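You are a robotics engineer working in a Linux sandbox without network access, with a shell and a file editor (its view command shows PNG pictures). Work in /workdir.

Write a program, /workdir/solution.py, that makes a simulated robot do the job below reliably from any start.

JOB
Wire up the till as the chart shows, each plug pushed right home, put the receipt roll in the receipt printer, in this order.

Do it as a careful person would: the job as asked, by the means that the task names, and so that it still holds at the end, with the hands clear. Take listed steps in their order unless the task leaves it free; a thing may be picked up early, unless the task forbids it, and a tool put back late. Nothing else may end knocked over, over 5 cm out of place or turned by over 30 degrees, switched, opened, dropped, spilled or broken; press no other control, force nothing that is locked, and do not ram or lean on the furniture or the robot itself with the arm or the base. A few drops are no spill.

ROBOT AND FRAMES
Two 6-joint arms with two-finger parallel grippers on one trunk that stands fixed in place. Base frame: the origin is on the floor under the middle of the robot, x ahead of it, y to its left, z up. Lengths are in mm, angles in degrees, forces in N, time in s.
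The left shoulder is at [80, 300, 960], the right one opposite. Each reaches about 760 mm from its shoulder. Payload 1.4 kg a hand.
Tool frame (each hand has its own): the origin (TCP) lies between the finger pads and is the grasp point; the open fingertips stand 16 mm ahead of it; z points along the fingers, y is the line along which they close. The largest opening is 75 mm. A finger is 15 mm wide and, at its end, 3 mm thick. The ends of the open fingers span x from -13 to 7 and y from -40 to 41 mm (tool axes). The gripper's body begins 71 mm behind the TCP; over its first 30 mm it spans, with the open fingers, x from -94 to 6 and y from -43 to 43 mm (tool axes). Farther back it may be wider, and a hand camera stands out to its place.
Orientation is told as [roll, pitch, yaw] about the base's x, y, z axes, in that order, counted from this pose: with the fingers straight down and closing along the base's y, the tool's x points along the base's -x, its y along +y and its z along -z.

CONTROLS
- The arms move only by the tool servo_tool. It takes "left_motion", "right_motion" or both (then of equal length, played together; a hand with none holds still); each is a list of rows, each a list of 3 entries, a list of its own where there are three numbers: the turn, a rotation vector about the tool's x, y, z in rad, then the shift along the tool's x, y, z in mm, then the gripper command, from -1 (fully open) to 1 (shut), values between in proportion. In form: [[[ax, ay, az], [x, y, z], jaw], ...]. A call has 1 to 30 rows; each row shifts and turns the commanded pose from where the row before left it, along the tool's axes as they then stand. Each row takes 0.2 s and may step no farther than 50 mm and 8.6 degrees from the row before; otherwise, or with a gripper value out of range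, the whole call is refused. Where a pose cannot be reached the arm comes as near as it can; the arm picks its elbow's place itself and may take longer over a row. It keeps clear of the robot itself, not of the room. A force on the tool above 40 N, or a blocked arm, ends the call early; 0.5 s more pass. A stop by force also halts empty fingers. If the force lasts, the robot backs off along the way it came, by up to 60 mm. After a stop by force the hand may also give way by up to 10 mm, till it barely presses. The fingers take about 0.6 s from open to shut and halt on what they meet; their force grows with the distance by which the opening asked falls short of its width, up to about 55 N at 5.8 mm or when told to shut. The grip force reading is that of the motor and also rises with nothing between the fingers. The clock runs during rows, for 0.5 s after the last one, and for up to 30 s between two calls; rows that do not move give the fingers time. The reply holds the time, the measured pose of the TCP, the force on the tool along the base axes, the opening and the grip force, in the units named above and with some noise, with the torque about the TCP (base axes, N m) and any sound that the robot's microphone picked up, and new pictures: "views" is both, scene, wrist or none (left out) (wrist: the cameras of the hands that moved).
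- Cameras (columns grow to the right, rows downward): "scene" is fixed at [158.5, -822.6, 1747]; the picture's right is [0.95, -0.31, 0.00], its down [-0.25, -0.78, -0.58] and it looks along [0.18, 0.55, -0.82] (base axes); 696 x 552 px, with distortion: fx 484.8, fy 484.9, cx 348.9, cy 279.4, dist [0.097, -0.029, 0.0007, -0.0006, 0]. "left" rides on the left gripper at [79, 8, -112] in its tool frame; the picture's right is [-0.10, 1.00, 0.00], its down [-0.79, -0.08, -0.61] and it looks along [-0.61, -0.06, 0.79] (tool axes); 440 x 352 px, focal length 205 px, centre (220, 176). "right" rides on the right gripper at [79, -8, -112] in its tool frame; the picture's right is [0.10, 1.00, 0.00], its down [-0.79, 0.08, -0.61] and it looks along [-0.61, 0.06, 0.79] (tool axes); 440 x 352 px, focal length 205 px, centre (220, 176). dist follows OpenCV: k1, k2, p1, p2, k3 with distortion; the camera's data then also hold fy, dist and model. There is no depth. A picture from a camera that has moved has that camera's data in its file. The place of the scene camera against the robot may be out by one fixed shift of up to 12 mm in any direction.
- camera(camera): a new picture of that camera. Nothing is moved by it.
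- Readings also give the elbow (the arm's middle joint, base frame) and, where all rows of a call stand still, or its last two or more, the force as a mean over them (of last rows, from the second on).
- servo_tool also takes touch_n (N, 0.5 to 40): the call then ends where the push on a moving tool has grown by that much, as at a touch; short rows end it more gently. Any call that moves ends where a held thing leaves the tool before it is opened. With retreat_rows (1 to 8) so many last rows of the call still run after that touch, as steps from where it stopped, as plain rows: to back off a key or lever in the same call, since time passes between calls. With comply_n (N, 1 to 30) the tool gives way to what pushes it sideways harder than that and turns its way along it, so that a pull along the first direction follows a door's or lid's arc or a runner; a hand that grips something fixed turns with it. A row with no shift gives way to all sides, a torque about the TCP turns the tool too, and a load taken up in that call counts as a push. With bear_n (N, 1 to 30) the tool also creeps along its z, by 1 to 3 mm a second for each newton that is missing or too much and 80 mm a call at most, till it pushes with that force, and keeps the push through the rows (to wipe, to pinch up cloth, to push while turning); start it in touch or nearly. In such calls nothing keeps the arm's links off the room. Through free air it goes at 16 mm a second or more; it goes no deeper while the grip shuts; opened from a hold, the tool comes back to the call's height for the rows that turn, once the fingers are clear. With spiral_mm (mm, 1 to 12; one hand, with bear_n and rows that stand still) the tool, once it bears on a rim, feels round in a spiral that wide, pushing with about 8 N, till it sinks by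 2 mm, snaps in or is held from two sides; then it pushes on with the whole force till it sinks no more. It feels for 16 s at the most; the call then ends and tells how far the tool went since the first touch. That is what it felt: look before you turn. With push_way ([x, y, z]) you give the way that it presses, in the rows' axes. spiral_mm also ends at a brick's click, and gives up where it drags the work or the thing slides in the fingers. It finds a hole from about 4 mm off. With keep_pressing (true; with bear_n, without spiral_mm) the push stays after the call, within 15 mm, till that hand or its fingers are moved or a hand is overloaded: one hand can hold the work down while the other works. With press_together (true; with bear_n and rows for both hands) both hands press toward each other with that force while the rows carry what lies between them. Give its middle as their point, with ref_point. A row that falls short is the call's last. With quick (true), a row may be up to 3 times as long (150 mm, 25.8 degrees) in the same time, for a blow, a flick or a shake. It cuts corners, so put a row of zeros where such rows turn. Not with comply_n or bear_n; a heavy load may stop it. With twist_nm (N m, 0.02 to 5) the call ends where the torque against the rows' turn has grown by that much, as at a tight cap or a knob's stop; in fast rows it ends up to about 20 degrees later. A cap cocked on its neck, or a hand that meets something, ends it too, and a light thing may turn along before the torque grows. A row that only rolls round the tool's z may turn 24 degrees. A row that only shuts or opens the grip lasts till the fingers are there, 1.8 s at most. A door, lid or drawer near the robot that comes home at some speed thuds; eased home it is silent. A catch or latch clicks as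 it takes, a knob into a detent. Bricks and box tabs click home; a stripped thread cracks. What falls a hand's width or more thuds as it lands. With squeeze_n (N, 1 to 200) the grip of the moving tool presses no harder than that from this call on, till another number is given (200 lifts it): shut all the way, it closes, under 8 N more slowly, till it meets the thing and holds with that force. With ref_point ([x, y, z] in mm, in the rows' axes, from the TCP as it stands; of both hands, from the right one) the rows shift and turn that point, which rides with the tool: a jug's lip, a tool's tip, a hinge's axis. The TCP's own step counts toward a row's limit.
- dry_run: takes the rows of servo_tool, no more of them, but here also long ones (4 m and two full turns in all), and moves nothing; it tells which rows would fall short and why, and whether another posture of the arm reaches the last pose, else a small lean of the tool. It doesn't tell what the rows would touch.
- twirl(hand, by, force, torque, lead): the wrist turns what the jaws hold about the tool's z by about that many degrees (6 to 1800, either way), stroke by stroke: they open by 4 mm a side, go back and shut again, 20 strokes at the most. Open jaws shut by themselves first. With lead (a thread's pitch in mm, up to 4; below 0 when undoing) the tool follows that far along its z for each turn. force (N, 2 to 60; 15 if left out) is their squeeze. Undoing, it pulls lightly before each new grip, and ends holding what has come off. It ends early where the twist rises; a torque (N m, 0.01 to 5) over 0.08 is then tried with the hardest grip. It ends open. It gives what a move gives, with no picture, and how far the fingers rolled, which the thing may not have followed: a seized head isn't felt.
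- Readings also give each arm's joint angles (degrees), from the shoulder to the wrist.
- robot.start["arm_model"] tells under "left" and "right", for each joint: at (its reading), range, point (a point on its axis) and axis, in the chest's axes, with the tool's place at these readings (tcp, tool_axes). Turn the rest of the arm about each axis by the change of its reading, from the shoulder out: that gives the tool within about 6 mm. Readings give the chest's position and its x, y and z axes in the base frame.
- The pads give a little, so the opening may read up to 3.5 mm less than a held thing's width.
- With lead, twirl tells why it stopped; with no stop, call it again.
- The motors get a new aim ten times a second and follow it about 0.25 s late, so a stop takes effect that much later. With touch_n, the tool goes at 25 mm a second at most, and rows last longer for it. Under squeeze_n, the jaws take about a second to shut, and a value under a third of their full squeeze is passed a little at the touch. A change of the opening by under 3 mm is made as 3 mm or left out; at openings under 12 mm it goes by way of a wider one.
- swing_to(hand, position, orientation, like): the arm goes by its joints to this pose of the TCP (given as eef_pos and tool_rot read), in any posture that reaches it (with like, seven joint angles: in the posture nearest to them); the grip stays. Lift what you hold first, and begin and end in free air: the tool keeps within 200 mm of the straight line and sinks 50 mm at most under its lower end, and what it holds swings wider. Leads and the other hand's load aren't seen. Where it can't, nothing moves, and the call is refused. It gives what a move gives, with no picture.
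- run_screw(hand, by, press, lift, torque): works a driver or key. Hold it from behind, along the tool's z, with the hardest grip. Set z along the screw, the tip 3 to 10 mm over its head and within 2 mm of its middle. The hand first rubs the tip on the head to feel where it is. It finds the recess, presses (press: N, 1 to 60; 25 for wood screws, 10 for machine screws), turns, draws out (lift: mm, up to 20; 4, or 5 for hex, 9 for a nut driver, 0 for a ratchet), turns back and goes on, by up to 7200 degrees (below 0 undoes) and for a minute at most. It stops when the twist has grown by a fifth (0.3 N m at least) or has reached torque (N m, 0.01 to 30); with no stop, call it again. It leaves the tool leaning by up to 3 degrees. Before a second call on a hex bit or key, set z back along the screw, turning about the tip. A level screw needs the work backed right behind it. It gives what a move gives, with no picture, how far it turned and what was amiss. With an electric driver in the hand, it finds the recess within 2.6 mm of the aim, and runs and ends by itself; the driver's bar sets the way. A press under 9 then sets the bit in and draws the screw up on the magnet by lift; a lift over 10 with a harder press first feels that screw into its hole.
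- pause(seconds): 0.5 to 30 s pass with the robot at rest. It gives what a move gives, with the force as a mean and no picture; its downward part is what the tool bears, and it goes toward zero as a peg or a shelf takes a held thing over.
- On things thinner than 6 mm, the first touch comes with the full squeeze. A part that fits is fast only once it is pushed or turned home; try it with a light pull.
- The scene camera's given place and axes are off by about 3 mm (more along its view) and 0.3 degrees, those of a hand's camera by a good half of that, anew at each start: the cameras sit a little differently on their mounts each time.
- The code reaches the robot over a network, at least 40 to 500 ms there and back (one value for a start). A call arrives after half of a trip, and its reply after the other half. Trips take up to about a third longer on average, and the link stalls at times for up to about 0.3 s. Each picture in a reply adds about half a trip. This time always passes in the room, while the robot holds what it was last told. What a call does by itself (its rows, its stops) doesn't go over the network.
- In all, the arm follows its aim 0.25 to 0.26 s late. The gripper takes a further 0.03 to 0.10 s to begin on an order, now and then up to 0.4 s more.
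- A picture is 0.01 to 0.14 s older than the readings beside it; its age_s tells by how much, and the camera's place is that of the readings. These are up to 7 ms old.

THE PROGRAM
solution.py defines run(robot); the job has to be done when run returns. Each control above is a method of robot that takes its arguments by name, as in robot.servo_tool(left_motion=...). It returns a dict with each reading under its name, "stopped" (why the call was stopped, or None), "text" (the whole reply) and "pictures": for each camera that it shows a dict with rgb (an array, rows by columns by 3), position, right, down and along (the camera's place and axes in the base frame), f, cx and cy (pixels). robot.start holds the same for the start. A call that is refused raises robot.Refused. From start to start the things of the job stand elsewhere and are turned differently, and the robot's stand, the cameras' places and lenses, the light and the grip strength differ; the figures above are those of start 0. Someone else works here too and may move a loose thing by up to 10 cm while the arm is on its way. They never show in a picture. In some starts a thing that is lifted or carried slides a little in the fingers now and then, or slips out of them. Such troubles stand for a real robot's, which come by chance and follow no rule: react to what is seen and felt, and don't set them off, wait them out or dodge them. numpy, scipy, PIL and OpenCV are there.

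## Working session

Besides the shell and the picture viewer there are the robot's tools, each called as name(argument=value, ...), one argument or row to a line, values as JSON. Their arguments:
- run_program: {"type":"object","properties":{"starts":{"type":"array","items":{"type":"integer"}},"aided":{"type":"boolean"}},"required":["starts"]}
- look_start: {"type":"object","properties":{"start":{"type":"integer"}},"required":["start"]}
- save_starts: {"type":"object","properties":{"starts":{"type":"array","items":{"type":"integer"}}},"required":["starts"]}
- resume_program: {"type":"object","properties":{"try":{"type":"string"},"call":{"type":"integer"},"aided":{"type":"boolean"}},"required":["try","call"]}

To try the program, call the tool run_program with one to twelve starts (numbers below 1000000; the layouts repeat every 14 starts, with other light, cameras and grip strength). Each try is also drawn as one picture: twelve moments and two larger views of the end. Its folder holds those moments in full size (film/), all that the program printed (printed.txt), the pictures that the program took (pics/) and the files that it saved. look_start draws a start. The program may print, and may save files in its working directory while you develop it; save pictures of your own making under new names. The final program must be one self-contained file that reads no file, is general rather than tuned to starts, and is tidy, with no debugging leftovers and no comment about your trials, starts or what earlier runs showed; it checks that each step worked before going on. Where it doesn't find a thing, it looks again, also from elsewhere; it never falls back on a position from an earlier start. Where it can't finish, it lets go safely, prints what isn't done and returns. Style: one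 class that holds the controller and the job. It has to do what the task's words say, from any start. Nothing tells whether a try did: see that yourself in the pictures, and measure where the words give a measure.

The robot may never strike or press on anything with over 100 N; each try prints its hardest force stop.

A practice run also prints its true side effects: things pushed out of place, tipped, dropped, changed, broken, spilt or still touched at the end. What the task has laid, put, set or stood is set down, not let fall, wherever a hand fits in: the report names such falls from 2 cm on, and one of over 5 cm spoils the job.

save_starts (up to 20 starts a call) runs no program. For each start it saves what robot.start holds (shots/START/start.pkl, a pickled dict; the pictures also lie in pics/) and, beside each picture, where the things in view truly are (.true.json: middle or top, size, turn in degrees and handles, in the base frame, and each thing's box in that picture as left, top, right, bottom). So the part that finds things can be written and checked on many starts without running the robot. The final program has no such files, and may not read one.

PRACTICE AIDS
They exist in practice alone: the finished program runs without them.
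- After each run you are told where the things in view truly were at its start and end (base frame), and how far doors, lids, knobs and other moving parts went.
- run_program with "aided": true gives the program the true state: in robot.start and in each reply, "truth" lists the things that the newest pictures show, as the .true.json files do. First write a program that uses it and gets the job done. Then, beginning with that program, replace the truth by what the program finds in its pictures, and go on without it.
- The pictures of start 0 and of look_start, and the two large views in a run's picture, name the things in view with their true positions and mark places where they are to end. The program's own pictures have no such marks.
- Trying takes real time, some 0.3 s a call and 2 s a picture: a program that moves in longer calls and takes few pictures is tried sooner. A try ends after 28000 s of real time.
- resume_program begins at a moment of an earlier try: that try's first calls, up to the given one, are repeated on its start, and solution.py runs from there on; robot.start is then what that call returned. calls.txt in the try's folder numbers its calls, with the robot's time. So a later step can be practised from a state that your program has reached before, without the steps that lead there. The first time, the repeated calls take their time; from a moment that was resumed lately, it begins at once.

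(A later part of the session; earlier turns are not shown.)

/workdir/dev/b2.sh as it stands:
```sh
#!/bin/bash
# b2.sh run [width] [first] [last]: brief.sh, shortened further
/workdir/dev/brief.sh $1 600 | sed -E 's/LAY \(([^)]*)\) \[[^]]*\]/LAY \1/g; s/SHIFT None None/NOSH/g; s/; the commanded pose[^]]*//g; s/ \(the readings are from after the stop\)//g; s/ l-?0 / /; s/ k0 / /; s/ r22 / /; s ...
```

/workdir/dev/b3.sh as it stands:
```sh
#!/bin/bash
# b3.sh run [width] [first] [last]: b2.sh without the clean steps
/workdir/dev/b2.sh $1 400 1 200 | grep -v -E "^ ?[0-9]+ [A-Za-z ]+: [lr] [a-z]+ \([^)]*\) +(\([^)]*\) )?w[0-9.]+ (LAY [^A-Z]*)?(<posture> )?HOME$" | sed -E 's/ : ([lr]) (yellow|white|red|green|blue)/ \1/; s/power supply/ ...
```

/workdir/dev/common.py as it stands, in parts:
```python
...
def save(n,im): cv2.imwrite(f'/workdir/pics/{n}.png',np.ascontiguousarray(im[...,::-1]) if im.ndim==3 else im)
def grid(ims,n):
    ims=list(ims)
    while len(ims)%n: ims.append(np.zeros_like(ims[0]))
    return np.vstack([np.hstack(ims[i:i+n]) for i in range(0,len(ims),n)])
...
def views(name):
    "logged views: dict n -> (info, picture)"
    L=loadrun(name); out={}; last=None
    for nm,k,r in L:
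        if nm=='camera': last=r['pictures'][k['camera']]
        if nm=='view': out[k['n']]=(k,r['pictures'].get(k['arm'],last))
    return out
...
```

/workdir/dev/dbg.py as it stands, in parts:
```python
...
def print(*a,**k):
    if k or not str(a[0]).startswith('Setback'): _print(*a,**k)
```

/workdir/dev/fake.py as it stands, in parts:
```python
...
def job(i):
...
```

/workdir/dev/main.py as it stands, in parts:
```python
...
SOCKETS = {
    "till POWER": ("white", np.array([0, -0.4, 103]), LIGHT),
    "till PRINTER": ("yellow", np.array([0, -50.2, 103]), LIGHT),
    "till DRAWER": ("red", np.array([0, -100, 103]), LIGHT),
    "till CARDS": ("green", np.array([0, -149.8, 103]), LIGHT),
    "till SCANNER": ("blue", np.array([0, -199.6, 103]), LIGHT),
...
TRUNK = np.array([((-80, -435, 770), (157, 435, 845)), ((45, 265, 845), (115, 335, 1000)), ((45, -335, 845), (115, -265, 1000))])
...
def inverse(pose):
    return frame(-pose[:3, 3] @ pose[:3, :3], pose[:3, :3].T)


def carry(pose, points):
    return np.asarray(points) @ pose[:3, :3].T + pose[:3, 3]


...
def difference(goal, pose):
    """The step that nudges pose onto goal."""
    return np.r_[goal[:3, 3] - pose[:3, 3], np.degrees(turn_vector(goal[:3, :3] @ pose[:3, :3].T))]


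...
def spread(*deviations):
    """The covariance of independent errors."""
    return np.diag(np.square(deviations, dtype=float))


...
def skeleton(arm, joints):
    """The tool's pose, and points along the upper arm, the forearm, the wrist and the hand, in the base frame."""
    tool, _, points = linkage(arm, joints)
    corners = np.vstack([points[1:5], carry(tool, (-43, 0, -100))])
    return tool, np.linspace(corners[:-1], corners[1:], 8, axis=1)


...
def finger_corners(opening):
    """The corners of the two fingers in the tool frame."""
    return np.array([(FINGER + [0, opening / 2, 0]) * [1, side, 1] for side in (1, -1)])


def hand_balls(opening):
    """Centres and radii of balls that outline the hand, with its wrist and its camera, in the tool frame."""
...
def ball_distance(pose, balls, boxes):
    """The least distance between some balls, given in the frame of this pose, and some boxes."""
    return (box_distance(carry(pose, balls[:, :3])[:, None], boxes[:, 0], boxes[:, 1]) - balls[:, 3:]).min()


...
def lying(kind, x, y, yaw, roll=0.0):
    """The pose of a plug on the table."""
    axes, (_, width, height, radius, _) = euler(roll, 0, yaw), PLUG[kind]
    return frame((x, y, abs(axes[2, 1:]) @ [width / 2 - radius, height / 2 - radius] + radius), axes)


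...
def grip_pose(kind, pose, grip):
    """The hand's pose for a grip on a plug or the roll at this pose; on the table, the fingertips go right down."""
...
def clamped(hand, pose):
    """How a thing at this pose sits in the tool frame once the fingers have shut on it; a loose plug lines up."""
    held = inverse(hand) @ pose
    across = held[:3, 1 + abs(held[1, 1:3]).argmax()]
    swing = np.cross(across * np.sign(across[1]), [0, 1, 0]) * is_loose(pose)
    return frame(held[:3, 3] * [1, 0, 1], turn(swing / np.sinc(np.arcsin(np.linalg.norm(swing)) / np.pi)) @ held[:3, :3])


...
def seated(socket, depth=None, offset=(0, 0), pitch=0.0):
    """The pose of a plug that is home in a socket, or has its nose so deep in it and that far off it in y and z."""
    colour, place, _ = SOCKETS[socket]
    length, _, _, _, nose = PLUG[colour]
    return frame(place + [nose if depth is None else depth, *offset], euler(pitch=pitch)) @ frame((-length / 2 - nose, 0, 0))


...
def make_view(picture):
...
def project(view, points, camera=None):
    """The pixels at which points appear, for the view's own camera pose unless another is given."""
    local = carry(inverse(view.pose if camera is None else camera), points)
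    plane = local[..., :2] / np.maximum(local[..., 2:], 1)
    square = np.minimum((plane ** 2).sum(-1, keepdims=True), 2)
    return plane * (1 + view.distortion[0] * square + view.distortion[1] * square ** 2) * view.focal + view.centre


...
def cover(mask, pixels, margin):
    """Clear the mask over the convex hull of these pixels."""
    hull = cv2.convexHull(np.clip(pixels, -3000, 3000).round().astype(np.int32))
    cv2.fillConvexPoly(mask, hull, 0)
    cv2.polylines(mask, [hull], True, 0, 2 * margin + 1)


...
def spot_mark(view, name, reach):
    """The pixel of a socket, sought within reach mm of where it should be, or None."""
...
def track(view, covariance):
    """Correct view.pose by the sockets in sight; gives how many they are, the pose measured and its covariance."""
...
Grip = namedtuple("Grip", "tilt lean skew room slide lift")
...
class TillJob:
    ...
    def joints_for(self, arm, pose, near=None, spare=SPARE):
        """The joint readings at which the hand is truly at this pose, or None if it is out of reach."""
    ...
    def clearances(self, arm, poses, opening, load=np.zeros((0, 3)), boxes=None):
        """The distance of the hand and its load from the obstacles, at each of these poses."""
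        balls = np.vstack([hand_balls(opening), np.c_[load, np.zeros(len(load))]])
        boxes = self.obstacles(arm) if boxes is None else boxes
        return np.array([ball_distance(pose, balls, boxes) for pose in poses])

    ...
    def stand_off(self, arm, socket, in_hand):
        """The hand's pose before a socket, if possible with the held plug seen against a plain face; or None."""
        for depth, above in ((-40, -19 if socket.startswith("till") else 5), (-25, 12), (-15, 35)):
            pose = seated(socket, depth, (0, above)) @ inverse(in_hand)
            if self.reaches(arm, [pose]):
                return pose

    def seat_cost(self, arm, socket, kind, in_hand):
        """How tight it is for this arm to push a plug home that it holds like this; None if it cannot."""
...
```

```bash
cd /workdir; for s in 37 51; do dev/b3.sh 034_start$s 200 1 30; echo; done; grep -E "aligned|press|MISSED" runs/034_start9/dbg.txt | sed -n 1,40p | cut -c1-60 | paste - - - 
```

```text
 52 POWER l (-108 -13/-60) (t43 k-12 s-3) < 40 N> w12.0 HOME
 81 printer l (-112 290/100) (t14 s-15) w15.0 LAY -135 -121/-70 <blocked> HOME SH(-118 -125/-92)
 114 PRINTER l (-93 -125/-62) (t35 k20 r12 s0 u7.7) w14.7
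 154 drawer l (-70 -461/-87) (t48.5 s-10) w15.0 LAY -185 -383/-70 HOME SH(-193 -376/-110)
 184 DRAWER l (-168 -406/-80) (t35 s0 u7.7) w14.7
 201 DRAWER l (-196 -383/-93)  w15.0 HOME SH(-185 -377/-85)
 225 cr l (-135 -407/-85) (t35 s0 u6.05) w15.6
 268 cr l (-178 -360/-82)  w15.6 HOME SH(-176 -400/-75)
 295 scanner l (-176 -520/-105) (t50 r14 s-45) w3.3
 337 scanner l (-16 -200 103/0) (t48.5 l-30 s-3) w18.9 <pop'> HOME SH(-195 -409/-143)
 381 SCANNER l (-160 -439/-173)R-22 (t0 l26 k20 r12 s0) SB there is no free way NOSH
 395 SCANNER l (-16 -415 40/0) (t48.5 l-30 s-3) SB missed <posture>
 428 SCANNER l (-16 -415 40/0) (t55 l-30 s-7) SB lies tipped
 449 SCANNER l (-16 -415 40/0) (t48.5 l-30 s-3) w18.9 <pop'> LAY -135 -450/-70 M M M HOME
 538 scanner l (-16 -200 103/0) (t48.5 l-30 s-3) w18.6 <pop'> M HOME SH(-165 -408/-64)
 605 SCANNER r (-165 -558/-64) (t50 r14 s-45) SB lies tipped NOSH
 608 SCANNER l (-16 -415 40/0) (t48.5 l-30 s-3) w18.9 <pop'> LAY -135 -450/-70 HOME
 660 scanner l (-16 -200 103/0) (t48.5 l-30 s-3) w18.9 <pop'> HOME
 708 END 2054.10 real 1106 cpu 213 {'cr': 1, 'SCANNER': 9, 'blue': 4}

 48 POWER l (-138 -19/-71) (t43 k-12 s-3) < 40 N> w12.0 HOME
 76 printer l (-111 289/99) (t14 s-15) w15.0 LAY -135 -121/-70 HOME SH(-111 -126/-90)
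 107 PRINTER l (-86 -126/-60) (t35 k20 s0 u7.7) SB otherface NOSH
 120 PRINTER l (-16 130 40/0) (t14 s-15) w15.2 <pop'> LAY -135 -121/-70 HOME
 216 DRAWER l (-119 -427/-77) (t43 s1) w15.0 HOME SH(-175 -381/-80)
 241 cr l (-150 -411/-80) (t35 s0 u6.05) w15.6
 258 cr l (-175 -383/-80)  w15.8 LAY -110 -414/-70 HOME SH(-169 -378/-95)
 286 cr l (-119 -408/-65) (t35 r12 s0 u6.05) SB otherface NOSH
 298 cr l (-16 -150 103/0)  w16.0 <pop'> LAY -110 -414/-70 HOME
 344 cr l (-103 -401/-77) (t48.5 s-3) w16.0 HOME SH(-195 -399/-95)
 371 scanner l (-172 -519/-95) (t50 k20 r14 s-45) w1.8
 412 scanner l (-16 -200 103/0) (t48.5 l-30 s-3) w18.8 <pop'> M HOME
 486 SCANNER l (-191 -387/-7)  w15.8 SB there is no free way <pop', 'the held thing left the tool> SB stopped (the held thing left the tool]
 516 SCANNER l (-190 -387 12/-94) (t43 l1 k12 s-3) SB is not where it was
 538 SCANNER l (-16 -415 40/0) (t48.5 l-30 s-7) SB has moved
 559 SCANNER l (-16 -415 40/0) (t48.5 l-30 s-3) SB has moved
 580 SCANNER l (-16 -415 40/0) (t48.5 l-30 s-7) SB has moved
 600 END 1650.70 real 894 cpu 134 {'PRINTER': 2, 'yellow': 1, 'cr': 3, 'green': 1, 'SCANNER': 10, 'blue': 3}

  49   aligned [6.6 -1.4 0.8]	  50   press 8 [6.2 -1.3 -1.0]	  51   press 15 [6.5 -1.4 -0.8]
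  52   press 21 [6.4 -1.0 -0.7]	  52 MISSED power supply	  53   press -2 [-9.3 -1.4 -6.5]
  69   aligned [3.4 -1.3 0.9]	  70   press 8 [3.2 -1.0 -0.5]	  71   press 15 [3.5 -1.3 -0.5]
  72   press 21 [3.5 -1.2 -0.6]	  72 MISSED power supply	  73   press -2 [-8.6 -0.6 -5.3]
  90   aligned [1.4 0.3 1.8]	  91   press 8 [1.1 -0.0 1.4]	  92   press 15 [1.4 0.2 1.2]
  93   press 21 [1.5 -0.5 0.5]	  93 MISSED power supply	  94   press -2 [-11.7 -0.4 -4.6]
 137   aligned [5.5 0.5 0.2]	 138   press 8 [5.3 0.5 -0.4]	 139   press 15 [5.5 0.2 -0.5]
 140   press 21 [5.6 0.3 -0.6]	 140 MISSED power supply	 141   press -2 [-7.7 0.6 -6.8]
 152   aligned [2.4 -1.3 0.8]	 153   press 8 [2.1 -0.7 0.4]	 154   press 15 [2.3 -0.9 0.3]
 155   press 21 [2.3 -0.3 0.1]	 155 MISSED power supply	 156   press -2 [-9.6 0.3 -3.4]
 166   aligned [0.9 0.9 1.5]	 167   press 8 [0.6 1.2 1.4]	 168   press 15 [0.8 1.0 1.5]
 169   press 21 [0.8 1.1 1.3]	 169 MISSED power supply	 170   press -2 [-13.3 1.2 -2.5]
 182   aligned [0.5 -2.6 -1.3]	 183   press 8 [-0.2 -1.3 -1.1]	 184   press 15 [0.0 -2.1 -0.9]
 185   press 21 [0.0 -1.6 -1.3]		
```

```bash
cd /workdir/dev; cat > r9.py <<'EOF'
from fake import *
j=job(9); arm=j.arms[0]
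for so in ('power supply','receipt printer'):
  k=SOCKETS[so][0]
  for tilt in (14,20,27,35,43):
        for slide in (-3,-10,-13,-15):
            pose=lying(k,-150,0,0); g=Grip(tilt,0,0,22,slide,0); ih=clamped(grip_pose(k,pose,g),pose)
            h=seated(so)@inverse(ih); q=j.joints_for(arm,h,spare=0); c=j.seat_cost(arm,so,k,ih)
            if q is not None: print(so[:5],tilt,slide,q.round(),j.clearances(arm,[h],17).round(1),round(ball_distance(skeleton(arm,q)[0],hand_balls(25),TRUNK)),c and round(c,1),j.stand_off(arm,so,ih) is not None)
EOF
OMP_NUM_THREADS=1 python r9.py | head -70; cd ..; sed -n 20,75p runs/034_start9/dbg.txt | cut -c1-170
```

```text
power 14 -3 [-56.  25. 123.  18.  87. -11.] [-1.2] 45 None True
power 14 -10 [-57.  24. 124.  18.  87. -11.] [3.9] 40 None True
power 14 -13 [-57.  24. 125.  17.  87. -11.] [6.2] 38 3.3 True
power 14 -15 [-57.  23. 126.  17.  87. -11.] [8.] 37 1.5 True
power 20 -3 [-57.  21. 129.  10.  86. -11.] [1.1] 34 None True
power 20 -10 [-57.  20. 131.   9.  86. -12.] [8.1] 30 None True
power 20 -13 [-57.  20. 132.   9.  86. -12.] [10.4] 28 None True
power 20 -15 [-58.  20. 132.   9.  86. -12.] [12.1] 26 None True
power 27 -3 [-58.  18. 137.  -1.  84. -12.] [4.] 25 None True
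power 27 -10 [-58.  17. 139.  -2.  84. -12.] [11.] 20 None True
power 27 -13 [-58.  16. 140.  -2.  84. -12.] [14.] 18 None False
power 27 -15 [-59.  16. 140.  -2.  84. -12.] [16.] 17 None False
power 35 -3 [-59.  15. 146. -15.  82. -12.] [7.5] 19 None False
power 35 -10 [-60.  14. 147. -16.  82. -12.] [14.5] 14 None False
power 35 -13 [-60.  14. 148. -16.  82. -12.] [17.5] 12 None False
power 35 -15 [-60.  14. 148. -16.  82. -12.] [19.5] 10 None False
power 43 -3 [-60.  15. 153. -31.  80. -11.] [9.9] 14 None False
power 43 -10 [-61.  14. 155. -31.  79. -12.] [16.9] 9 None False
power 43 -13 [-61.  14. 156. -31.  79. -12.] [19.9] 7 None False
power 43 -15 [-61.  14. 156. -32.  79. -12.] [21.9] 6 None False
recei 14 -3 [-38.  23. 123.  20.  92.   7.] [-3.4] 66 None True
recei 14 -10 [-38.  22. 125.  19.  92.   7.] [2.4] 62 None True
recei 14 -13 [-38.  21. 126.  19.  92.   7.] [5.4] 60 4.1 True
recei 14 -15 [-38.  21. 126.  19.  92.   7.] [7.1] 59 2.4 True
recei 20 -3 [-38.  19. 130.  11.  93.   7.] [-0.7] 56 None True
recei 20 -10 [-37.  18. 132.  11.  93.   7.] [5.6] 51 3.9 True
recei 20 -13 [-37.  17. 133.  10.  93.   7.] [8.6] 49 0.9 True
recei 20 -15 [-37.  17. 133.  10.  93.   7.] [10.6] 48 0.0 True
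recei 27 -3 [-37.  15. 138.   0.  94.   7.] [3.3] 45 None True
recei 27 -10 [-37.  14. 140.  -0.  94.   7.] [9.9] 41 0.0 True
recei 27 -13 [-37.  13. 140.  -0.  94.   7.] [12.8] 38 None True
recei 27 -15 [-37.  13. 141.  -1.  94.   7.] [14.8] 37 None True
recei 35 -3 [-36.  12. 146. -13.  95.   7.] [7.5] 38 None True
recei 35 -10 [-36.  11. 148. -14.  95.   7.] [14.5] 33 None True
recei 35 -13 [-36.  11. 149. -14.  95.   7.] [17.5] 31 None True
recei 35 -15 [-36.  10. 149. -14.  95.   7.] [19.5] 30 None False
recei 43 -3 [-36.  12. 154. -29.  96.   7.] [9.9] 34 None False
recei 43 -10 [-35.  11. 156. -29.  97.   7.] [16.9] 29 None False
recei 43 -13 [-35.  10. 157. -29.  97.   7.] [19.9] 27 None False
recei 43 -15 [-35.  10. 157. -30.  97.   7.] [21.9] 25 None False
  38   look l marks 0 [-94.6 197.7 97.0 0.1 -13.1 -0.1] corr [-0.1 -0.1 -0.1] held 0.54 [18.5 0.5 -0.7 0.0 -34.0 -0.1]
  40   look l marks 0 [-98.7 267.8 94.3 -0.3 -12.4 0.5] corr [-0.0 -0.0 0.1] held 0.54 [18.2 0.5 -0.2 0.0 -32.7 -0.1]
  42   look l marks 1 [-69.2 232.4 47.3 -0.4 -13.2 -0.2] corr [-0.7 -0.4 -0.6] held 0.53 [18.2 0.3 -0.2 0.0 -32.4 -0.1]
  44   look l marks 0 [-52.4 233.8 37.4 -0.1 -14.5 0.2] corr [0.1 -0.1 0.1] held 0.48 [18.4 0.5 -0.4 0.1 -32.7 -0.1]
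  47   look l marks 0 [-44.1 234.1 40.6 -0.2 -14.1 0.2] corr [0.1 0.0 0.1] held 0.47 [18.1 0.4 -0.6 0.0 -32.4 -0.1]
  49   aligned [6.6 -1.4 0.8]
  50   press 8 [6.2 -1.3 -1.0]
  51   press 15 [6.5 -1.4 -0.8]
  52   press 21 [6.4 -1.0 -0.7]
  52 MISSED power supply
  53   press -2 [-9.3 -1.4 -6.5]
  56   look l marks 0 [-64.5 236.1 51.8 0.2 -14.4 -0.0] corr [0.1 0.1 0.1] held 0.43 [13.8 0.7 0.3 0.0 -32.9 -0.1]
  58   look l marks 0 [-89.5 235.7 94.2 0.3 -14.7 0.1] corr [-0.1 0.1 -0.1] held 0.50 [13.7 0.6 0.3 0.0 -32.8 -0.1]
  60   look l marks 0 [-88.8 200.9 92.5 0.3 -14.7 -0.1] corr [-0.1 -0.1 0.0] held 0.36 [13.7 0.6 0.3 0.0 -32.8 -0.1]
  62   look l marks 0 [-93.0 270.0 91.2 -0.1 -13.7 0.3] corr [0.1 -0.0 0.1] held 0.53 [13.8 0.7 0.4 -0.0 -32.9 -0.1]
  64   look l marks 0 [-70.3 233.7 49.5 -0.0 -12.8 0.1] corr [0.1 0.0 0.1] held 0.55 [14.1 0.6 -0.2 -0.0 -32.8 -0.1]
  66   look l marks 0 [-46.0 235.7 36.1 0.2 -14.3 -0.2] corr [0.1 -0.1 -0.0] held 0.28 [14.1 0.6 -0.2 -0.0 -32.8 -0.1]
  68   look l marks 0 [-40.1 235.8 38.4 0.2 -14.3 0.1] corr [0.1 0.0 -0.0] held 0.39 [14.1 0.6 -0.2 -0.0 -32.8 -0.1]
  69   aligned [3.4 -1.3 0.9]
  70   press 8 [3.2 -1.0 -0.5]
  71   press 15 [3.5 -1.3 -0.5]
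  72   press 21 [3.5 -1.2 -0.6]
  72 MISSED power supply
  73   press -2 [-8.6 -0.6 -5.3]
  76   look l marks 0 [-64.3 234.2 51.0 -0.0 -14.2 -0.1] corr [-0.1 -0.0 0.1] held 0.39 [11.7 0.8 0.1 -0.0 -32.8 -0.1]
  78   look l marks 0 [-89.6 233.8 91.7 0.3 -14.6 -0.2] corr [0.0 0.0 -0.1] held 0.53 [11.7 0.8 0.1 -0.0 -33.1 -0.1]
  80   look l marks 0 [-90.1 199.2 91.4 0.5 -14.2 0.1] corr [-0.1 0.0 0.0] held 0.50 [11.9 0.5 -0.2 -0.0 -33.1 -0.1]
  82   look l marks 0 [-92.8 269.6 92.0 -0.1 -13.7 0.4] corr [0.1 0.0 -0.0] held 0.49 [11.9 0.5 -0.2 -0.0 -33.1 -0.1]
  84   look l marks 0 [-71.0 234.1 50.5 -0.2 -12.8 0.0] corr [0.1 0.1 -0.0] held 0.42 [11.9 0.5 -0.2 -0.1 -34.1 -0.0]
  86   look l marks 0 [-43.6 234.7 35.6 0.5 -13.3 -0.2] corr [0.0 0.0 0.0] held 0.38 [11.9 0.5 -0.2 -0.1 -34.1 -0.0]
  88   look l marks 0 [-38.3 236.3 35.6 0.5 -16.9 -0.0] corr [0.0 0.0 0.1] held 0.40 [11.9 0.5 -0.2 -0.1 -34.1 -0.0]
  90   aligned [1.4 0.3 1.8]
  91   press 8 [1.1 -0.0 1.4]
  92   press 15 [1.4 0.2 1.2]
  93   press 21 [1.5 -0.5 0.5]
  93 MISSED power supply
  94   press -2 [-11.7 -0.4 -4.6]
  97   look l marks 0 [-63.6 235.1 52.1 -0.2 -14.4 -0.1] corr [0.1 -0.1 0.1] held 0.34 [10.8 0.6 -0.0 -0.1 -34.1 -0.0]
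  99   look l marks 0 [-89.1 236.6 89.7 -0.1 -17.4 0.1] corr [-0.1 -0.0 -0.1] held 0.40 [10.8 0.6 -0.0 -0.1 -34.1 -0.0]
 101   look l marks 1 [-88.7 199.1 89.1 0.1 -17.6 -0.2] corr [0.0 0.1 0.1] held 0.52 [10.4 0.7 0.7 -0.1 -34.1 0.0]
 103   look l marks 0 [-91.7 269.6 85.9 -0.3 -16.7 0.4] corr [0.1 0.0 -0.0] held 0.46 [10.3 0.8 0.9 -0.1 -34.2 0.0]
 105   look l marks 1 [-64.3 234.7 50.7 -0.1 -14.3 -0.2] corr [-0.6 -0.2 -0.6] held 0.36 [10.3 0.8 0.9 -0.1 -34.2 0.0]
 107   look l marks 0 [-45.6 235.2 29.4 0.1 -16.5 0.1] corr [0.0 0.0 0.0] held 0.34 [10.3 0.8 0.9 -0.1 -34.2 0.0]
 107 SETBACK power supply : a white plug sits askew in the fingers [12.0, 2.4]
 114   look l marks 5 [-151.8 -15.8 165.3 0.5 -0.2 -0.6] corr [0.3 -0.1 0.6]
 114   table g(-178 -64 5 / 95)1.0 w(-213 0 7 / -86)1.0 b(-110 -183 5 / 80)1.0 r(-69 -112 7 / 89)0.9 r(-70 -458 6 / -88)0.9? g(-147 -410 5 / -84)0.9? b(-177 -523 6 / -100
 114 WORK power supply : l white (-70 254 7 / 9) (t14 l-9 k-12 r12 s-15 u0)
 116   look l marks 0 [-113.2 252.5 86.6 -9.6 -13.7 -0.6] corr [0.0 -0.0 -0.1]
 116 SETBACK power supply : a white plug has moved [25.0, 2.4]
 116 WORK power supply : l white (-66 267 7 / 10) (t14 l0 k-12 r12 s-15 u0)
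 118   look l marks 0 [-104.2 263.6 85.9 -0.3 -14.1 -2.1] corr [-0.1 -0.1 0.0]
 121   look l marks 0 [-77.9 265.6 37.7 0.2 -14.4 -2.9] corr [-0.1 -0.1 -0.1]
 124   picked w 12.00 prior [17.9 -0.0 -0.6 -0.0 -32.9 0.0]
 124 LAY (-135 -16 6 / -70) [421, 0, -40, 0]
 130   look l marks 1 [-66.7 233.1 50.9 -0.5 -13.7 0.3] corr [-1.3 -0.0 -0.9] held 0.50 [18.1 0.4 -0.8 -0.1 -32.9 0.1]
 132   look l marks 0 [-49.5 232.3 39.6 -0.3 -14.2 0.1] corr [0.1 -0.1 -0.0] held 0.31 [18.1 0.4 -0.8 -0.1 -32.9 0.1]
```

```bash
cd /workdir; cat dev/show.py | head -30; OMP_NUM_THREADS=1 python dev/show.py 034_start9 36,38,42,47; sed -n 1,19p runs/034_start9/dbg.txt | cut -c1-150
```

```text
import sys; sys.path.insert(0,'/workdir/dev')
from common import *
run=sys.argv[1]; ns=[int(a) for a in sys.argv[2].split(',')]
z=float(sys.argv[3]) if len(sys.argv)>3 else 1
box=tuple(int(a) for a in sys.argv[4].split(',')) if len(sys.argv)>4 else (0,0,440,352)
V=views(run); ks=sorted(V)
ims=[]
for n in ns:
    k=min(ks,key=lambda a:abs(a-n)); ims.append(crop(V[k][1]['rgb'],box,z,1.2,k))
save('show',grid(ims,max(1,int(1400//ims[0].shape[1]))if len(ims)>1 else 1))
   2   look l marks 8 [-109.4 -60.4 163.7 4.6 -26.4 -4.0] corr [20.5 1.9 -11.1]
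   4   look l marks 5 [-103.6 -100.4 112.5 -0.7 -38.7 -24.4] corr [-1.5 -2.0 -1.4]
   6   look l marks 7 [-101.4 -22.2 113.5 0.7 -39.7 23.8] corr [1.5 -2.4 1.8]
   9   look r marks 8 [-212.4 -182.1 178.6 3.8 -39.6 -6.5] corr [-23.4 16.2 0.6]
  11   look r marks 8 [-172.3 -306.6 178.5 -0.8 -45.4 15.0] corr [-1.5 -1.6 0.5]
  13   look r marks 8 [-232.0 -258.6 141.0 -0.0 -49.2 -9.6] corr [-0.8 0.3 0.2]
  16   look l marks 0 [-143.5 279.9 165.1 0.0 -0.3 -0.2] corr [-0.1 -0.1 -0.1]
  16   table y(-102 303 7 / 101)1.0 y(-17 -43 6 / -75)1.0 w(-61 182 6 / 68)0.8 w(-77 88 6 / 85)0.7 roll (-37 341 32 / 0)
  18   look l marks 6 [-148.9 -19.4 165.3 0.5 0.3 -0.3] corr [-0.2 -1.6 1.6]
  18   table w(-124 -89 6 / -98)R221.0 g(-178 -64 5 / 95)1.0 b(-110 -184 5 / 79)1.0 r(-69 -112 7 / 90)0.9 y(-102 303 7 / 101)0.9 y(-17 -43 6 / -75)0.9
  20   look l marks 6 [-138.7 -295.8 167.2 -5.1 -2.9 -0.2] corr [0.5 5.2 4.7]
  20   table r(-69 -108 7 / 90)1.0 r(-70 -458 6 / -88)1.0 g(-147 -410 5 / -84)1.0 b(-110 -180 6 / 79)1.0 b(-177 -523 6 / -100)1.0 w(-126 -87 7 / -101)
  20 WORK power supply : l white (-126 -87 7 / -101) (t14 l0 k0 r22 s-15 u0)
  22   look l marks 3 [-122.6 -44.2 84.3 -0.2 -13.2 -101.2] corr [-3.1 -0.4 0.2]
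  25   look l marks 1 [-124.0 -72.6 36.7 0.0 -13.7 -101.8] corr [0.7 -0.7 1.4]
  28   picked w 12.00 prior [17.5 -0.0 0.4 -0.0 -32.9 0.0]
  28 LAY (-135 -16 6 / -70) [421, 0, -40, 0]
  34   look l marks 0 [-67.1 233.8 50.1 -0.0 -13.8 0.2] corr [-0.1 -0.1 -0.1] held 0.54 [18.5 0.5 -0.7 0.1 -34.4 -0.1]
  36   look l marks 1 [-93.2 233.2 98.9 -0.0 -13.0 0.1] corr [-0.2 0.2 -0.0] held 0.62 [18.6 0.5 -0.8 0.1 -34.2 -0.1]
```

View /workdir/pics/show.png

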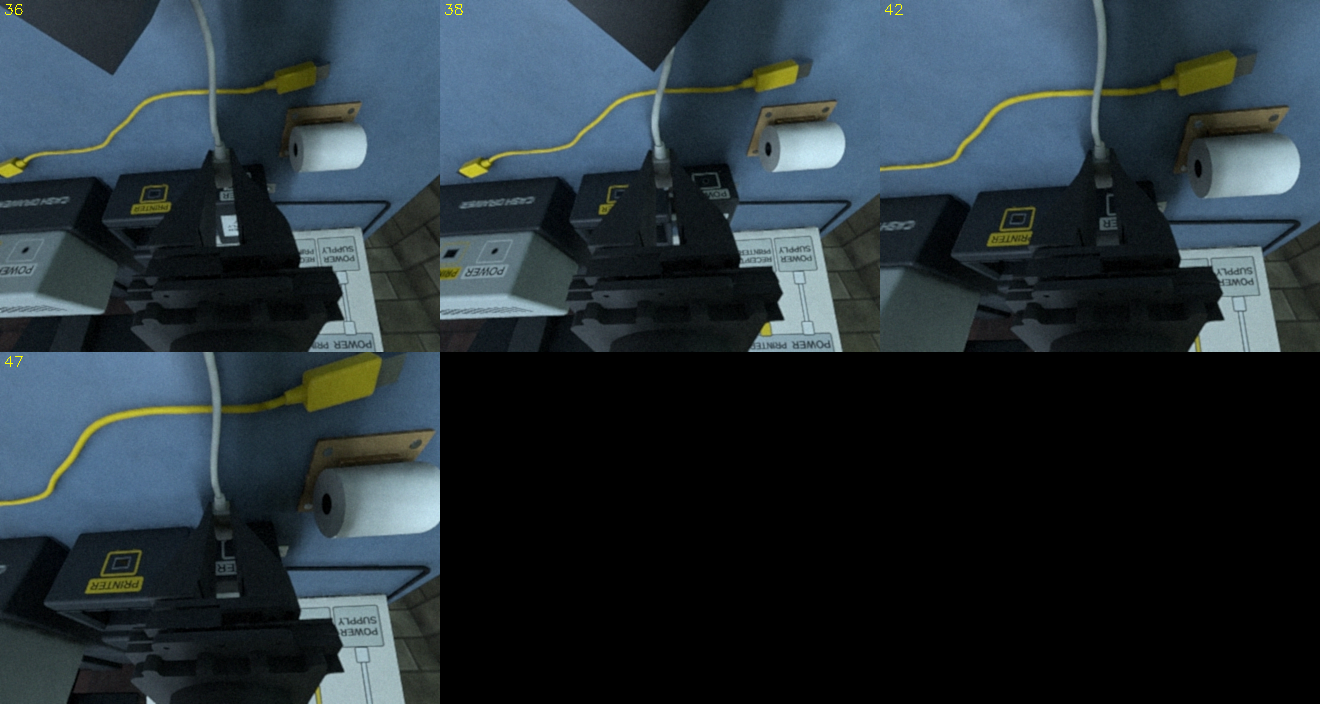

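```bash
cd /workdir; cat src/c_marks.py
```

```text
# ---------------------------------------------------------------- the camera's pose from the sockets' marks


def draw_mark(name, y, z, blur):
    """The look of a socket with its painted frame and label at these places on its face."""
    colour, _, shade = SOCKETS[name]

    def patch(width, height, up=0.0):
        return ((ndtr((y + width / 2) / blur[0]) - ndtr((y - width / 2) / blur[0]))
                * (ndtr((z - up + height / 2) / blur[1]) - ndtr((z - up - height / 2) / blur[1])))[..., None]

    ink = (25, 25, 25) if colour in ("white", "yellow") else (230, 230, 230)
    face, paint, ink, rim, hole = (np.array([shade, PAINT[colour], ink, (105,) * 3, (22,) * 3]) / 255) ** 2.2
    width, height = HOLE[colour]
    light = (face + (patch(30.85, 23.75) - patch(28.35, 21.25) + patch(45.75, 11.95, 20.5)) * (paint - face)
             + patch(41, 7, 20.5) * 0.3 * (ink - paint)
             + patch(width + 1.5, height + 1.5) * (rim - face) + patch(width, height) * (hole - rim))
    return np.maximum(light, 1e-4) ** (1 / 2.2)


def footprint(view, camera, place):
    """How far a pixel reaches along y and z on the devices' faces at this place."""
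    if carry(inverse(camera), place)[2] < 50 or camera[0, 3] > -30:
        return np.full(2, np.inf)
    pixels = project(view, place + np.array([(0, 0, 0), (0, 1, 0), (0, 0, 1)]), camera)
    return np.linalg.norm(np.linalg.pinv((pixels[1:] - pixels[0]).T), axis=1)


def spot_mark(view, name, reach):
    """The pixel of a socket, sought within reach mm of where it should be, or None."""
    place = SOCKETS[name][1]
    size = footprint(view, view.pose, place)
    if size.max() > 3.5:
        return None
    points = lattice([0], np.r_[-24 - reach:25 + reach], np.r_[-15 - reach:29 + reach])[0]
    pixels = project(view, place + points)
    free = (sample(view.free, pixels) > 0.99).astype(np.float32)
    if free.mean() < 0.15:
        return None
    inner = points[reach:-reach, reach:-reach]
    mark = blurred(draw_mark(name, inner[..., 1], inner[..., 2], 0.8 * size), 1.2)
    image, ones = blurred(sample(view.image, pixels), 1.2) / 255, np.ones(mark.shape[:2], np.float32)

    def total(a, b):
        return cv2.matchTemplate(a * free, np.ascontiguousarray(b), cv2.TM_CCORR)

    count = np.maximum(total(1, ones), 1)
    both = seen = drawn = 0
    for a, b in zip(cv2.split(image), cv2.split(mark)):
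        sum_a, sum_b = total(a, ones), total(1, b)
        both += total(a, b) - sum_a * sum_b / count
        seen += total(a * a, ones) - sum_a ** 2 / count
        drawn += total(1, b * b) - sum_b ** 2 / count
    score = both / np.sqrt(np.maximum(seen * drawn, 1e-3)) * (count > 0.6 * ones.size)
    i, j = np.unravel_index(score.argmax(), score.shape)
    if score[i, j] < 0.7 or min(i, j) == 0 or max(i, j) == 2 * reach:
        return None
    return project(view, place + [0, i - reach, j - reach])


def pose_from_spots(view, spots, prior, trust):
    """The camera pose that puts most of the spotted sockets on their pixels, and how many those are."""
    places, pixels = np.array([SOCKETS[name][1] for name in spots]), np.array(list(spots.values()))

    def fit(chosen):
        camera = prior
        for _ in range(3):
            now = project(view, places[chosen], camera).ravel()
            slope = np.transpose([project(view, places[chosen], nudged(camera, e / 100)).ravel() - now
                                  for e in np.eye(6)]) * 100
            pull = slope.T @ (pixels[chosen].ravel() - now) - trust @ difference(camera, prior)
            camera = nudged(camera, np.linalg.solve(slope.T @ slope + trust, pull))
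        step = difference(camera, prior)
        miss = np.linalg.norm(project(view, places, camera) - pixels, axis=1)
        return np.minimum(miss ** 2, 25).sum() + step @ trust @ step, camera, np.flatnonzero(miss < 5)

    pairs = [[i, j] for i in range(len(places)) for j in range(max(0, i - 2), i + 1)]
    agreeing = min(map(fit, pairs), key=lambda result: result[0])[2]
    return (fit(agreeing)[1] if len(agreeing) else prior), len(agreeing)


def compare_mark(view, image, name, blur):
    """Normal equations for the camera step that lays a drawn mark on the picture, or None if it is not seen."""
    place, (eye, axes) = SOCKETS[name][1], (view.pose[:3, 3], view.pose[:3, :3])
    size = footprint(view, view.pose, place)
    if size.max() > 3:
        return None
    corners = project(view, place + lattice([0], [-25, 25], [-15, 29]).reshape(-1, 3))
    low, high = (np.clip(c, 0, image.shape[1::-1]).astype(int) for c in (corners.min(0), corners.max(0) + 2))
    rows, columns = (index.ravel() for index in np.mgrid[low[1]:high[1], low[0]:high[0]])
    rays = np.c_[(np.c_[columns, rows] - view.centre) / view.focal, np.ones(len(rows))] @ axes.T
    rays *= -eye[0] / np.maximum(rays[:, :1], 1e-6)
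    _, y, z = (eye + rays - place).T
    used = (abs(y) < np.where(z < 12, 19, 24.5)) & (z > -14.5) & (z < 28.5) & (view.free[rows, columns] > 0)
    if used.sum() * size.prod() < 180:
        return None
    rays, y, z, seen = rays[used], y[used], z[used], image[rows[used], columns[used]]
    mark, along_y, along_z = (draw_mark(name, y + a, z + b, size * blur) for a, b in ((0, 0), (0.05, 0), (0, 0.05)))
    plain = (abs(y) > 21) | (abs(z - 20.5) > 4.5)
    weight = start = np.where(plain, 1, 0.05)
    for _ in range(3):
        error, gain = np.empty_like(mark), np.empty(3)
        for c in range(3):
            terms = np.c_[mark[:, c], np.ones(len(y)), mark[:, c] * y / 25, mark[:, c] * z / 25]
            normal = (terms.T * weight) @ terms + np.diag([1e-9, 0.002, 1e-9, 1e-9]) * len(y)
            lighting = np.linalg.solve(normal, (terms.T * weight) @ seen[:, c])
            error[:, c], gain[c] = seen[:, c] - terms @ lighting, lighting[0]
        length = np.linalg.norm(error, axis=1)
        scale = max(2.5 * np.median(length[plain]), 6)
        weight = start / (1 + (length / scale) ** 2) ** 2
    contrast = weight @ ((seen - np.average(seen, 0, weight)) ** 2).sum(1)
    label = (abs(y) < 22) & (abs(z - 20.5) < 5.5)
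    miscoloured = blur < 1 and label.sum() > 5 and np.ptp(np.median(error[label], 0)) > 0.16 * gain.mean()
    if miscoloured or weight @ length ** 2 > 0.5 * contrast or gain.min() <= 0:
        return None
    slide = np.eye(3)[1:] - rays[:, 1:, None] / rays[:, :1, None] * np.eye(3)[0]
    slide = np.concatenate([slide, np.radians(np.cross(rays[:, None], slide))], 2)
    slope = (np.stack([along_y - mark, along_z - mark], 2) / 0.05 * gain[:, None] @ slide).reshape(-1, 6)
    weighted = slope.T * np.repeat(weight, 3) / (2 * scale) ** 2
    return weighted @ slope, weighted @ error.ravel()


def track(view, covariance):
    """Correct view.pose by the sockets in sight; gives how many they are, the pose measured and its covariance."""
    prior, trust = view.pose, np.linalg.inv(covariance)
    deviations = np.sqrt(np.diag(covariance))
    doubt = deviations[:3].max() + 4.5 * deviations[3:].max()
    for reach in ([110] if doubt > 12 else []) + ([14] if doubt > 1.2 else []):
        spots = {name: pixel for name in SOCKETS if (pixel := spot_mark(view, name, reach)) is not None}
        if spots:
            view.pose, _ = pose_from_spots(view, spots, prior, trust)
    for blur in (2, 1.2, 0.8, 0.8):
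        image = blurred(view.image, np.sqrt(blur ** 2 - 0.63))
        marks = [mark for name in SOCKETS if (mark := compare_mark(view, image, name, blur)) is not None]
        if not marks:
            break
        normal, pull = (sum(parts) for parts in zip(*marks))
        noise = np.linalg.inv(normal + 1e-3 * np.diag(np.diag(trust)))
        measured = nudged(view.pose, noise @ pull)
        view.pose = nudged(view.pose, np.linalg.solve(normal + trust, pull - trust @ difference(view.pose, prior)))
    step = difference(view.pose, prior)
    if len(marks) < (4 if doubt > 12 else 2 if doubt > 5 else 1) or step @ trust @ step > 100:
        view.pose = prior
        return 0, None, None
    return len(marks), measured, noise + spread(0.1, 0.1, 0.1, 0.03, 0.03, 0.03)
```

```bash
cd /workdir/dev; sed -n 1,40p common.py | cut -c1-200; cat > m9.py <<'EOF'
import sys; sys.path.insert(0,'/workdir/dev')
from common import *
import main, inspect as I, textwrap
src=I.getsource(main.compare_mark).replace("    if miscoloured or","    print('   ',name,'blur',blur,'n',len(y),'miscol %.2f'%(np.ptp(np.median(error[label],0))/gain.mean() if label.sum() else -1),'err %.2f'%(weight@length**2/contrast),'gain',gain.round())\n    if miscoloured or")
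exec(src,main.__dict__)
V=views(sys.argv[1])
for n in map(int,sys.argv[2].split(',')):
    d,pic=V[n]; v=main.make_view(pic); v.pose=d['pose']; v.free[main.GRIPPER_ROW:]=0
    for f in main.finger_corners(d['width']): main.cover(v.free,main.project(v,f,d['nominal']),3)
    print(n,{k:(None if (p:=main.spot_mark(v,k,14)) is None else (p-main.project(v,main.SOCKETS[k][1])).round(1).tolist()) for k in ('receipt printer','power supply','till POWER')})
    r=main.track(v,main.spread(1,1,1,.2,.2,.2)); print(n,r[0],main.difference(v.pose,d['pose']).round(1))
EOF
OMP_NUM_THREADS=1 python m9.py 034_start9 38,42,47 | cut -c1-160
```

```text
import cv2, numpy as np, pickle, json
from scipy.spatial.transform import Rotation as Rot
def load(i): return pickle.load(open(f'/workdir/shots/{i}/start.pkl','rb'))
def proj(p,P):
    P=np.asarray(P,float); d=P-p['position']
    z=d@p['along']; x=d@p['right']/z; y=d@p['down']/z
    if 'dist' in p:
        k1,k2,p1,p2,k3=p['dist'][:5]; r=x*x+y*y; g=1+k1*r+k2*r*r+k3*r**3
        x,y=x*g+2*p1*x*y+p2*(r+2*x*x), y*g+p1*(r+2*y*y)+2*p2*x*y
    return np.stack([p['cx']+p['f']*x,p['cy']+p.get('fy',p['f'])*y],-1)
def ortho(p,z,xr=(200,900),yr=(-750,700),s=1.0):
    X,Y=np.meshgrid(np.arange(xr[1],xr[0],-s),np.arange(yr[1],yr[0],-s),indexing='ij')
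    uv=proj(p,np.stack([X,Y,np.full_like(X,z)],-1).astype(float)).astype(np.float32)
    return cv2.remap(p['rgb'],uv[...,0],uv[...,1],cv2.INTER_CUBIC)
def save(n,im): cv2.imwrite(f'/workdir/pics/{n}.png',np.ascontiguousarray(im[...,::-1]) if im.ndim==3 else im)
def grid(ims,n):
    ims=list(ims)
    while len(ims)%n: ims.append(np.zeros_like(ims[0]))
    return np.vstack([np.hstack(ims[i:i+n]) for i in range(0,len(ims),n)])
def truth(i):
    T={}
    for c in ['scene','left','right']:
        for t in json.load(open(f'/workdir/shots/{i}/pics/000_{c}.true.json'))['things']: T[(t['name'],tuple(t['centre']))]=t
    return list(T.values())
def station(i):
    "pose of frame with roll at (-50,+325)"
    t=[t for t in truth(i%14) if t['name']=='receipt roll'][0]
    R=Rot.from_euler('z',t['yaw'],degrees=True).as_matrix()
    return np.array([*t['centre'][:2],740.])-R@[-50,325,0],R
def sortho(p,st,z,xr=(-300,450),yr=(-650,500),s=1.0):
    X,Y=np.meshgrid(np.arange(xr[1],xr[0],-s),np.arange(yr[1],yr[0],-s),indexing='ij')
    uv=proj(p,np.stack([X,Y,np.full_like(X,z)],-1).astype(float)@st[1].T+st[0]).astype(np.float32)
    return cv2.remap(p['rgb'],uv[...,0],uv[...,1],cv2.INTER_CUBIC)
def face(p,st,x=0,yr=(-430,290),zr=(-10,150),s=0.5):
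    Z,Y=np.meshgrid(np.arange(zr[1],zr[0],-s),np.arange(yr[1],yr[0],-s),indexing='ij')
    uv=proj(p,np.stack([np.full_like(Y,x),Y,Z],-1).astype(float)@st[1].T+st[0]).astype(np.float32)
    return cv2.remap(p['rgb'],uv[...,0],uv[...,1],cv2.INTER_CUBIC)
def loadrun(name):
    return pickle.load(open(f'/workdir/runs/{name}/log.pkl','rb'))
def true_station(i):
38 {'receipt printer': None, 'power supply': None, 'till POWER': None}
    power supply blur 2 n 214 miscol -0.01 err 0.22 gain [-38. -45. -42.]
    receipt printer blur 2 n 372 miscol 0.16 err 0.48 gain [-2.  0. 63.]
38 0 [0. 0. 0. 0. 0. 0.]
42 {'receipt printer': None, 'power supply': None, 'till POWER': None}
    power supply blur 2 n 291 miscol 0.05 err 0.16 gain [42. 48. 47.]
    receipt printer blur 2 n 1290 miscol 0.24 err 0.22 gain [18. 22. 74.]
    power supply blur 1.2 n 294 miscol 0.02 err 0.17 gain [38. 44. 43.]
    receipt printer blur 1.2 n 1269 miscol 0.24 err 0.41 gain [14. 16. 52.]
    power supply blur 0.8 n 293 miscol 0.03 err 0.21 gain [35. 40. 39.]
    receipt printer blur 0.8 n 1261 miscol 0.46 err 0.66 gain [10. 11. 45.]
    power supply blur 0.8 n 293 miscol 0.02 err 0.21 gain [36. 41. 41.]
    receipt printer blur 0.8 n 1255 miscol 0.42 err 0.66 gain [11. 12. 48.]
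42 1 [-0.2 -0.  -0.4  0.   0.1 -0. ]
47 {'receipt printer': None, 'power supply': None, 'till POWER': None}
    power supply blur 2 n 319 miscol 0.01 err 0.52 gain [26. 30. 27.]
    receipt printer blur 2 n 1916 miscol 0.18 err 0.16 gain [23. 27. 79.]
    power supply blur 1.2 n 315 miscol 0.02 err 0.76 gain [20. 23. 22.]
    receipt printer blur 1.2 n 1893 miscol 0.28 err 0.33 gain [18. 20. 55.]
    power supply blur 0.8 n 314 miscol 0.04 err 0.87 gain [18. 21. 21.]
    receipt printer blur 0.8 n 1880 miscol 0.53 err 0.53 gain [14. 15. 41.]
47 0 [0. 0. 0. 0. 0. 0.]
```

```bash
cd /workdir/dev; cat > m9b.py <<'EOF'
import sys; sys.path.insert(0,'/workdir/dev')
from common import *
import main
V=views(sys.argv[1]); ims=[]
for n in map(int,sys.argv[2].split(',')):
    d,pic=V[n]; v=main.make_view(pic); v.pose=d['pose']; im=pic['rgb'].copy()
    for k,(c,p,s) in main.SOCKETS.items():
        if main.carry(main.inverse(v.pose),p)[2]>40:
            q=main.project(v,p+np.array([(0,-15,-12),(0,15,-12),(0,15,12),(0,-15,12)])); cv2.polylines(im,[q.round().astype(np.int32)],True,(255,0,0),1)
    ims.append(im); print(n,d['joints'].round())
save('show',grid(ims,3))
EOF
OMP_NUM_THREADS=1 python m9b.py 034_start9 16,34,36,38,42,47
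```

```text
16 [-73.  -4. 125.  53.  89. -29.]
34 [-61.  11. 139.  11.  85. -16.]
36 [-62.  -1. 138.  24.  85. -18.]
38 [-54.  -3. 141.  23.  87. -10.]
42 [-61.  11. 139.  11.  85. -17.]
47 [-60.  16. 134.  10.  85. -15.]
```

View /workdir/pics/show.png

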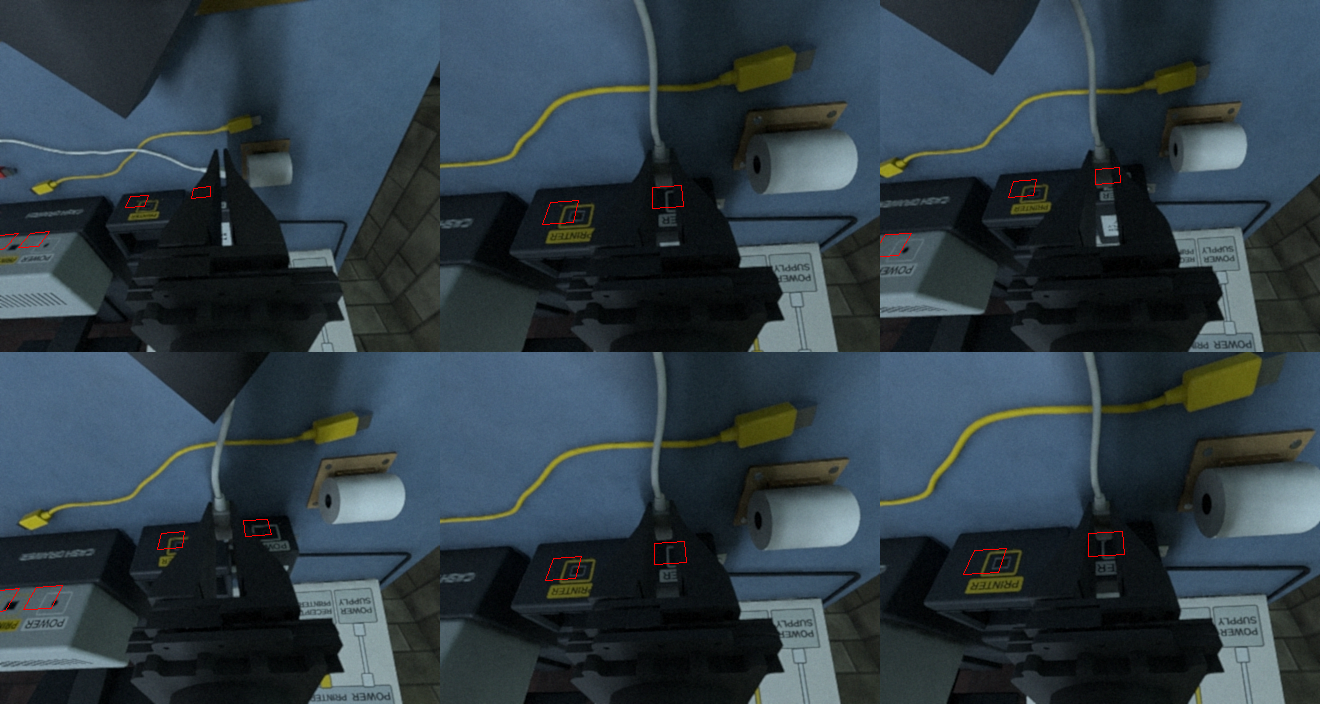

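```bash
cd /workdir; for s in 23 37 51; do grep -E "look|table" runs/034_start$s/dbg.txt | sed -n '1,3p;7,16p' | grep -v "table [^y]" | cut -c1-125 | sed 's/  look//; s/held.*//' ; echo; done; cat dev/st.py
```

```text
   2  l marks 6 [-115.6 -54.1 161.9 4.8 -26.9 -0.7] corr [14.0 9.3 -12.3]
   4  l marks 5 [-103.1 -104.7 113.8 -0.0 -39.0 -24.2] corr [-2.7 -4.5 -0.2]
   6  l marks 6 [-100.0 -23.3 115.1 1.1 -39.3 23.6] corr [2.2 -3.1 2.1]
  16  l marks 0 [-143.0 280.5 166.3 0.1 -0.3 -0.1] corr [-0.0 -0.0 -0.1]
  16   table y(-103 300 7 / 101)1.0 y(-17 -50 5 / -76)1.0 roll (-37 338 31 / 0)
  18  l marks 4 [-148.9 -18.7 164.4 0.9 0.3 -0.4] corr [-0.3 -1.7 1.4]
  20  l marks 6 [-139.2 -291.7 168.0 -3.9 -2.6 -0.1] corr [0.2 4.1 3.4]
  22  l marks 3 [-121.9 -45.2 83.6 -0.2 -13.6 -100.9] corr [-3.6 -0.6 -0.0]
  25  l marks 1 [-121.9 -77.1 37.0 0.4 -14.2 -101.7] corr [0.7 -0.3 1.2]
  34  l marks 0 [-67.5 234.5 51.9 0.1 -13.6 -0.1] corr [-0.0 0.0 -0.1] 
  36  l marks 0 [-96.1 233.0 97.0 0.6 -16.1 0.1] corr [-0.1 -0.0 0.0] 

   2  l marks 7 [-124.6 -56.5 166.9 5.3 -26.9 -0.9] corr [4.9 9.9 -7.4]
   4  l marks 5 [-103.6 -106.3 111.8 -0.8 -38.8 -24.3] corr [-4.1 -2.5 -1.3]
   6  l marks 6 [-102.4 -27.0 113.6 0.9 -39.3 23.7] corr [0.3 -2.6 1.2]
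  16  l marks 0 [-144.2 279.7 164.7 -0.1 -0.2 0.0] corr [-0.1 -0.0 0.0]
  16   table y(-108 291 7 / 101)1.0 y(-24 -56 6 / -74)1.0 w(-71 163 7 / 69)0.7 w(-84 74 6 / 85)0.6 roll (-42 328 30 / -1)
  18  l marks 5 [-146.2 -19.2 164.8 0.5 0.1 -0.1] corr [1.5 -0.4 0.9]
  20  l marks 6 [-142.1 -284.3 166.1 -2.5 -1.6 -0.1] corr [-0.6 5.1 2.6]
  22  l marks 3 [-122.5 -46.6 84.6 -0.3 -13.5 -101.0] corr [-2.5 -0.5 0.4]
  25  l marks 1 [-122.4 -75.2 37.0 0.3 -14.2 -101.2] corr [1.1 -0.2 1.2]
  35  l marks 2 [-68.1 226.7 51.7 -0.3 -13.1 -0.7] corr [-2.5 -8.5 -2.0] 
  37  l marks 2 [-50.2 232.2 43.5 0.1 -10.9 0.1] corr [0.4 -0.7 -0.0] 

   2  l marks 6 [-117.9 -58.2 164.3 5.1 -26.3 -2.9] corr [12.7 2.1 -10.4]
   4  l marks 5 [-103.8 -101.4 112.5 -1.2 -38.8 -24.2] corr [-4.2 -3.8 -1.2]
   6  l marks 6 [-100.7 -19.9 114.3 0.2 -39.5 24.1] corr [2.2 -1.7 1.6]
  16  l marks 0 [-144.9 279.0 164.7 -0.1 -0.4 -0.0] corr [-0.1 -0.1 -0.1]
  16   table y(-105 299 7 / 101)1.0 y(-18 -50 5 / -76)1.0 roll (-39 337 31 / 2)
  18  l marks 3 [-149.5 -19.4 164.8 0.6 0.2 -0.5] corr [-0.2 -1.6 1.4]
  20  l marks 6 [-140.0 -286.3 169.1 -3.0 -1.7 0.2] corr [1.8 4.5 5.1]
  22  l marks 3 [-123.2 -47.2 83.8 -0.3 -13.5 -101.7] corr [-2.7 -0.7 0.3]
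  25  l marks 1 [-121.4 -75.0 37.9 0.3 -14.0 -101.4] corr [0.6 -0.2 1.0]
  35  l marks 2 [-70.5 226.8 48.7 -0.3 -13.3 -0.5] corr [-3.4 -6.6 -1.4] 
  37  l marks 2 [-48.5 230.4 39.4 -0.1 -13.4 -0.0] corr [0.2 -0.6 -0.0] 

from t3 import *
CAMERA=(82,0,-116)
import pickle,traceback
def state(run,n):
    j=TillJob.__new__(TillJob); vars(j).update(pickle.load(open('/workdir/runs/%s/state_%d.pkl'%(run,n),'rb'))); return j
def hand6(T):
    T=T@frame(axes=FINGERS_DOWN); return np.r_[T[:3,3],Rotation.from_matrix(T[:3,:3]).as_euler('xyz',degrees=True)].round(1)
```

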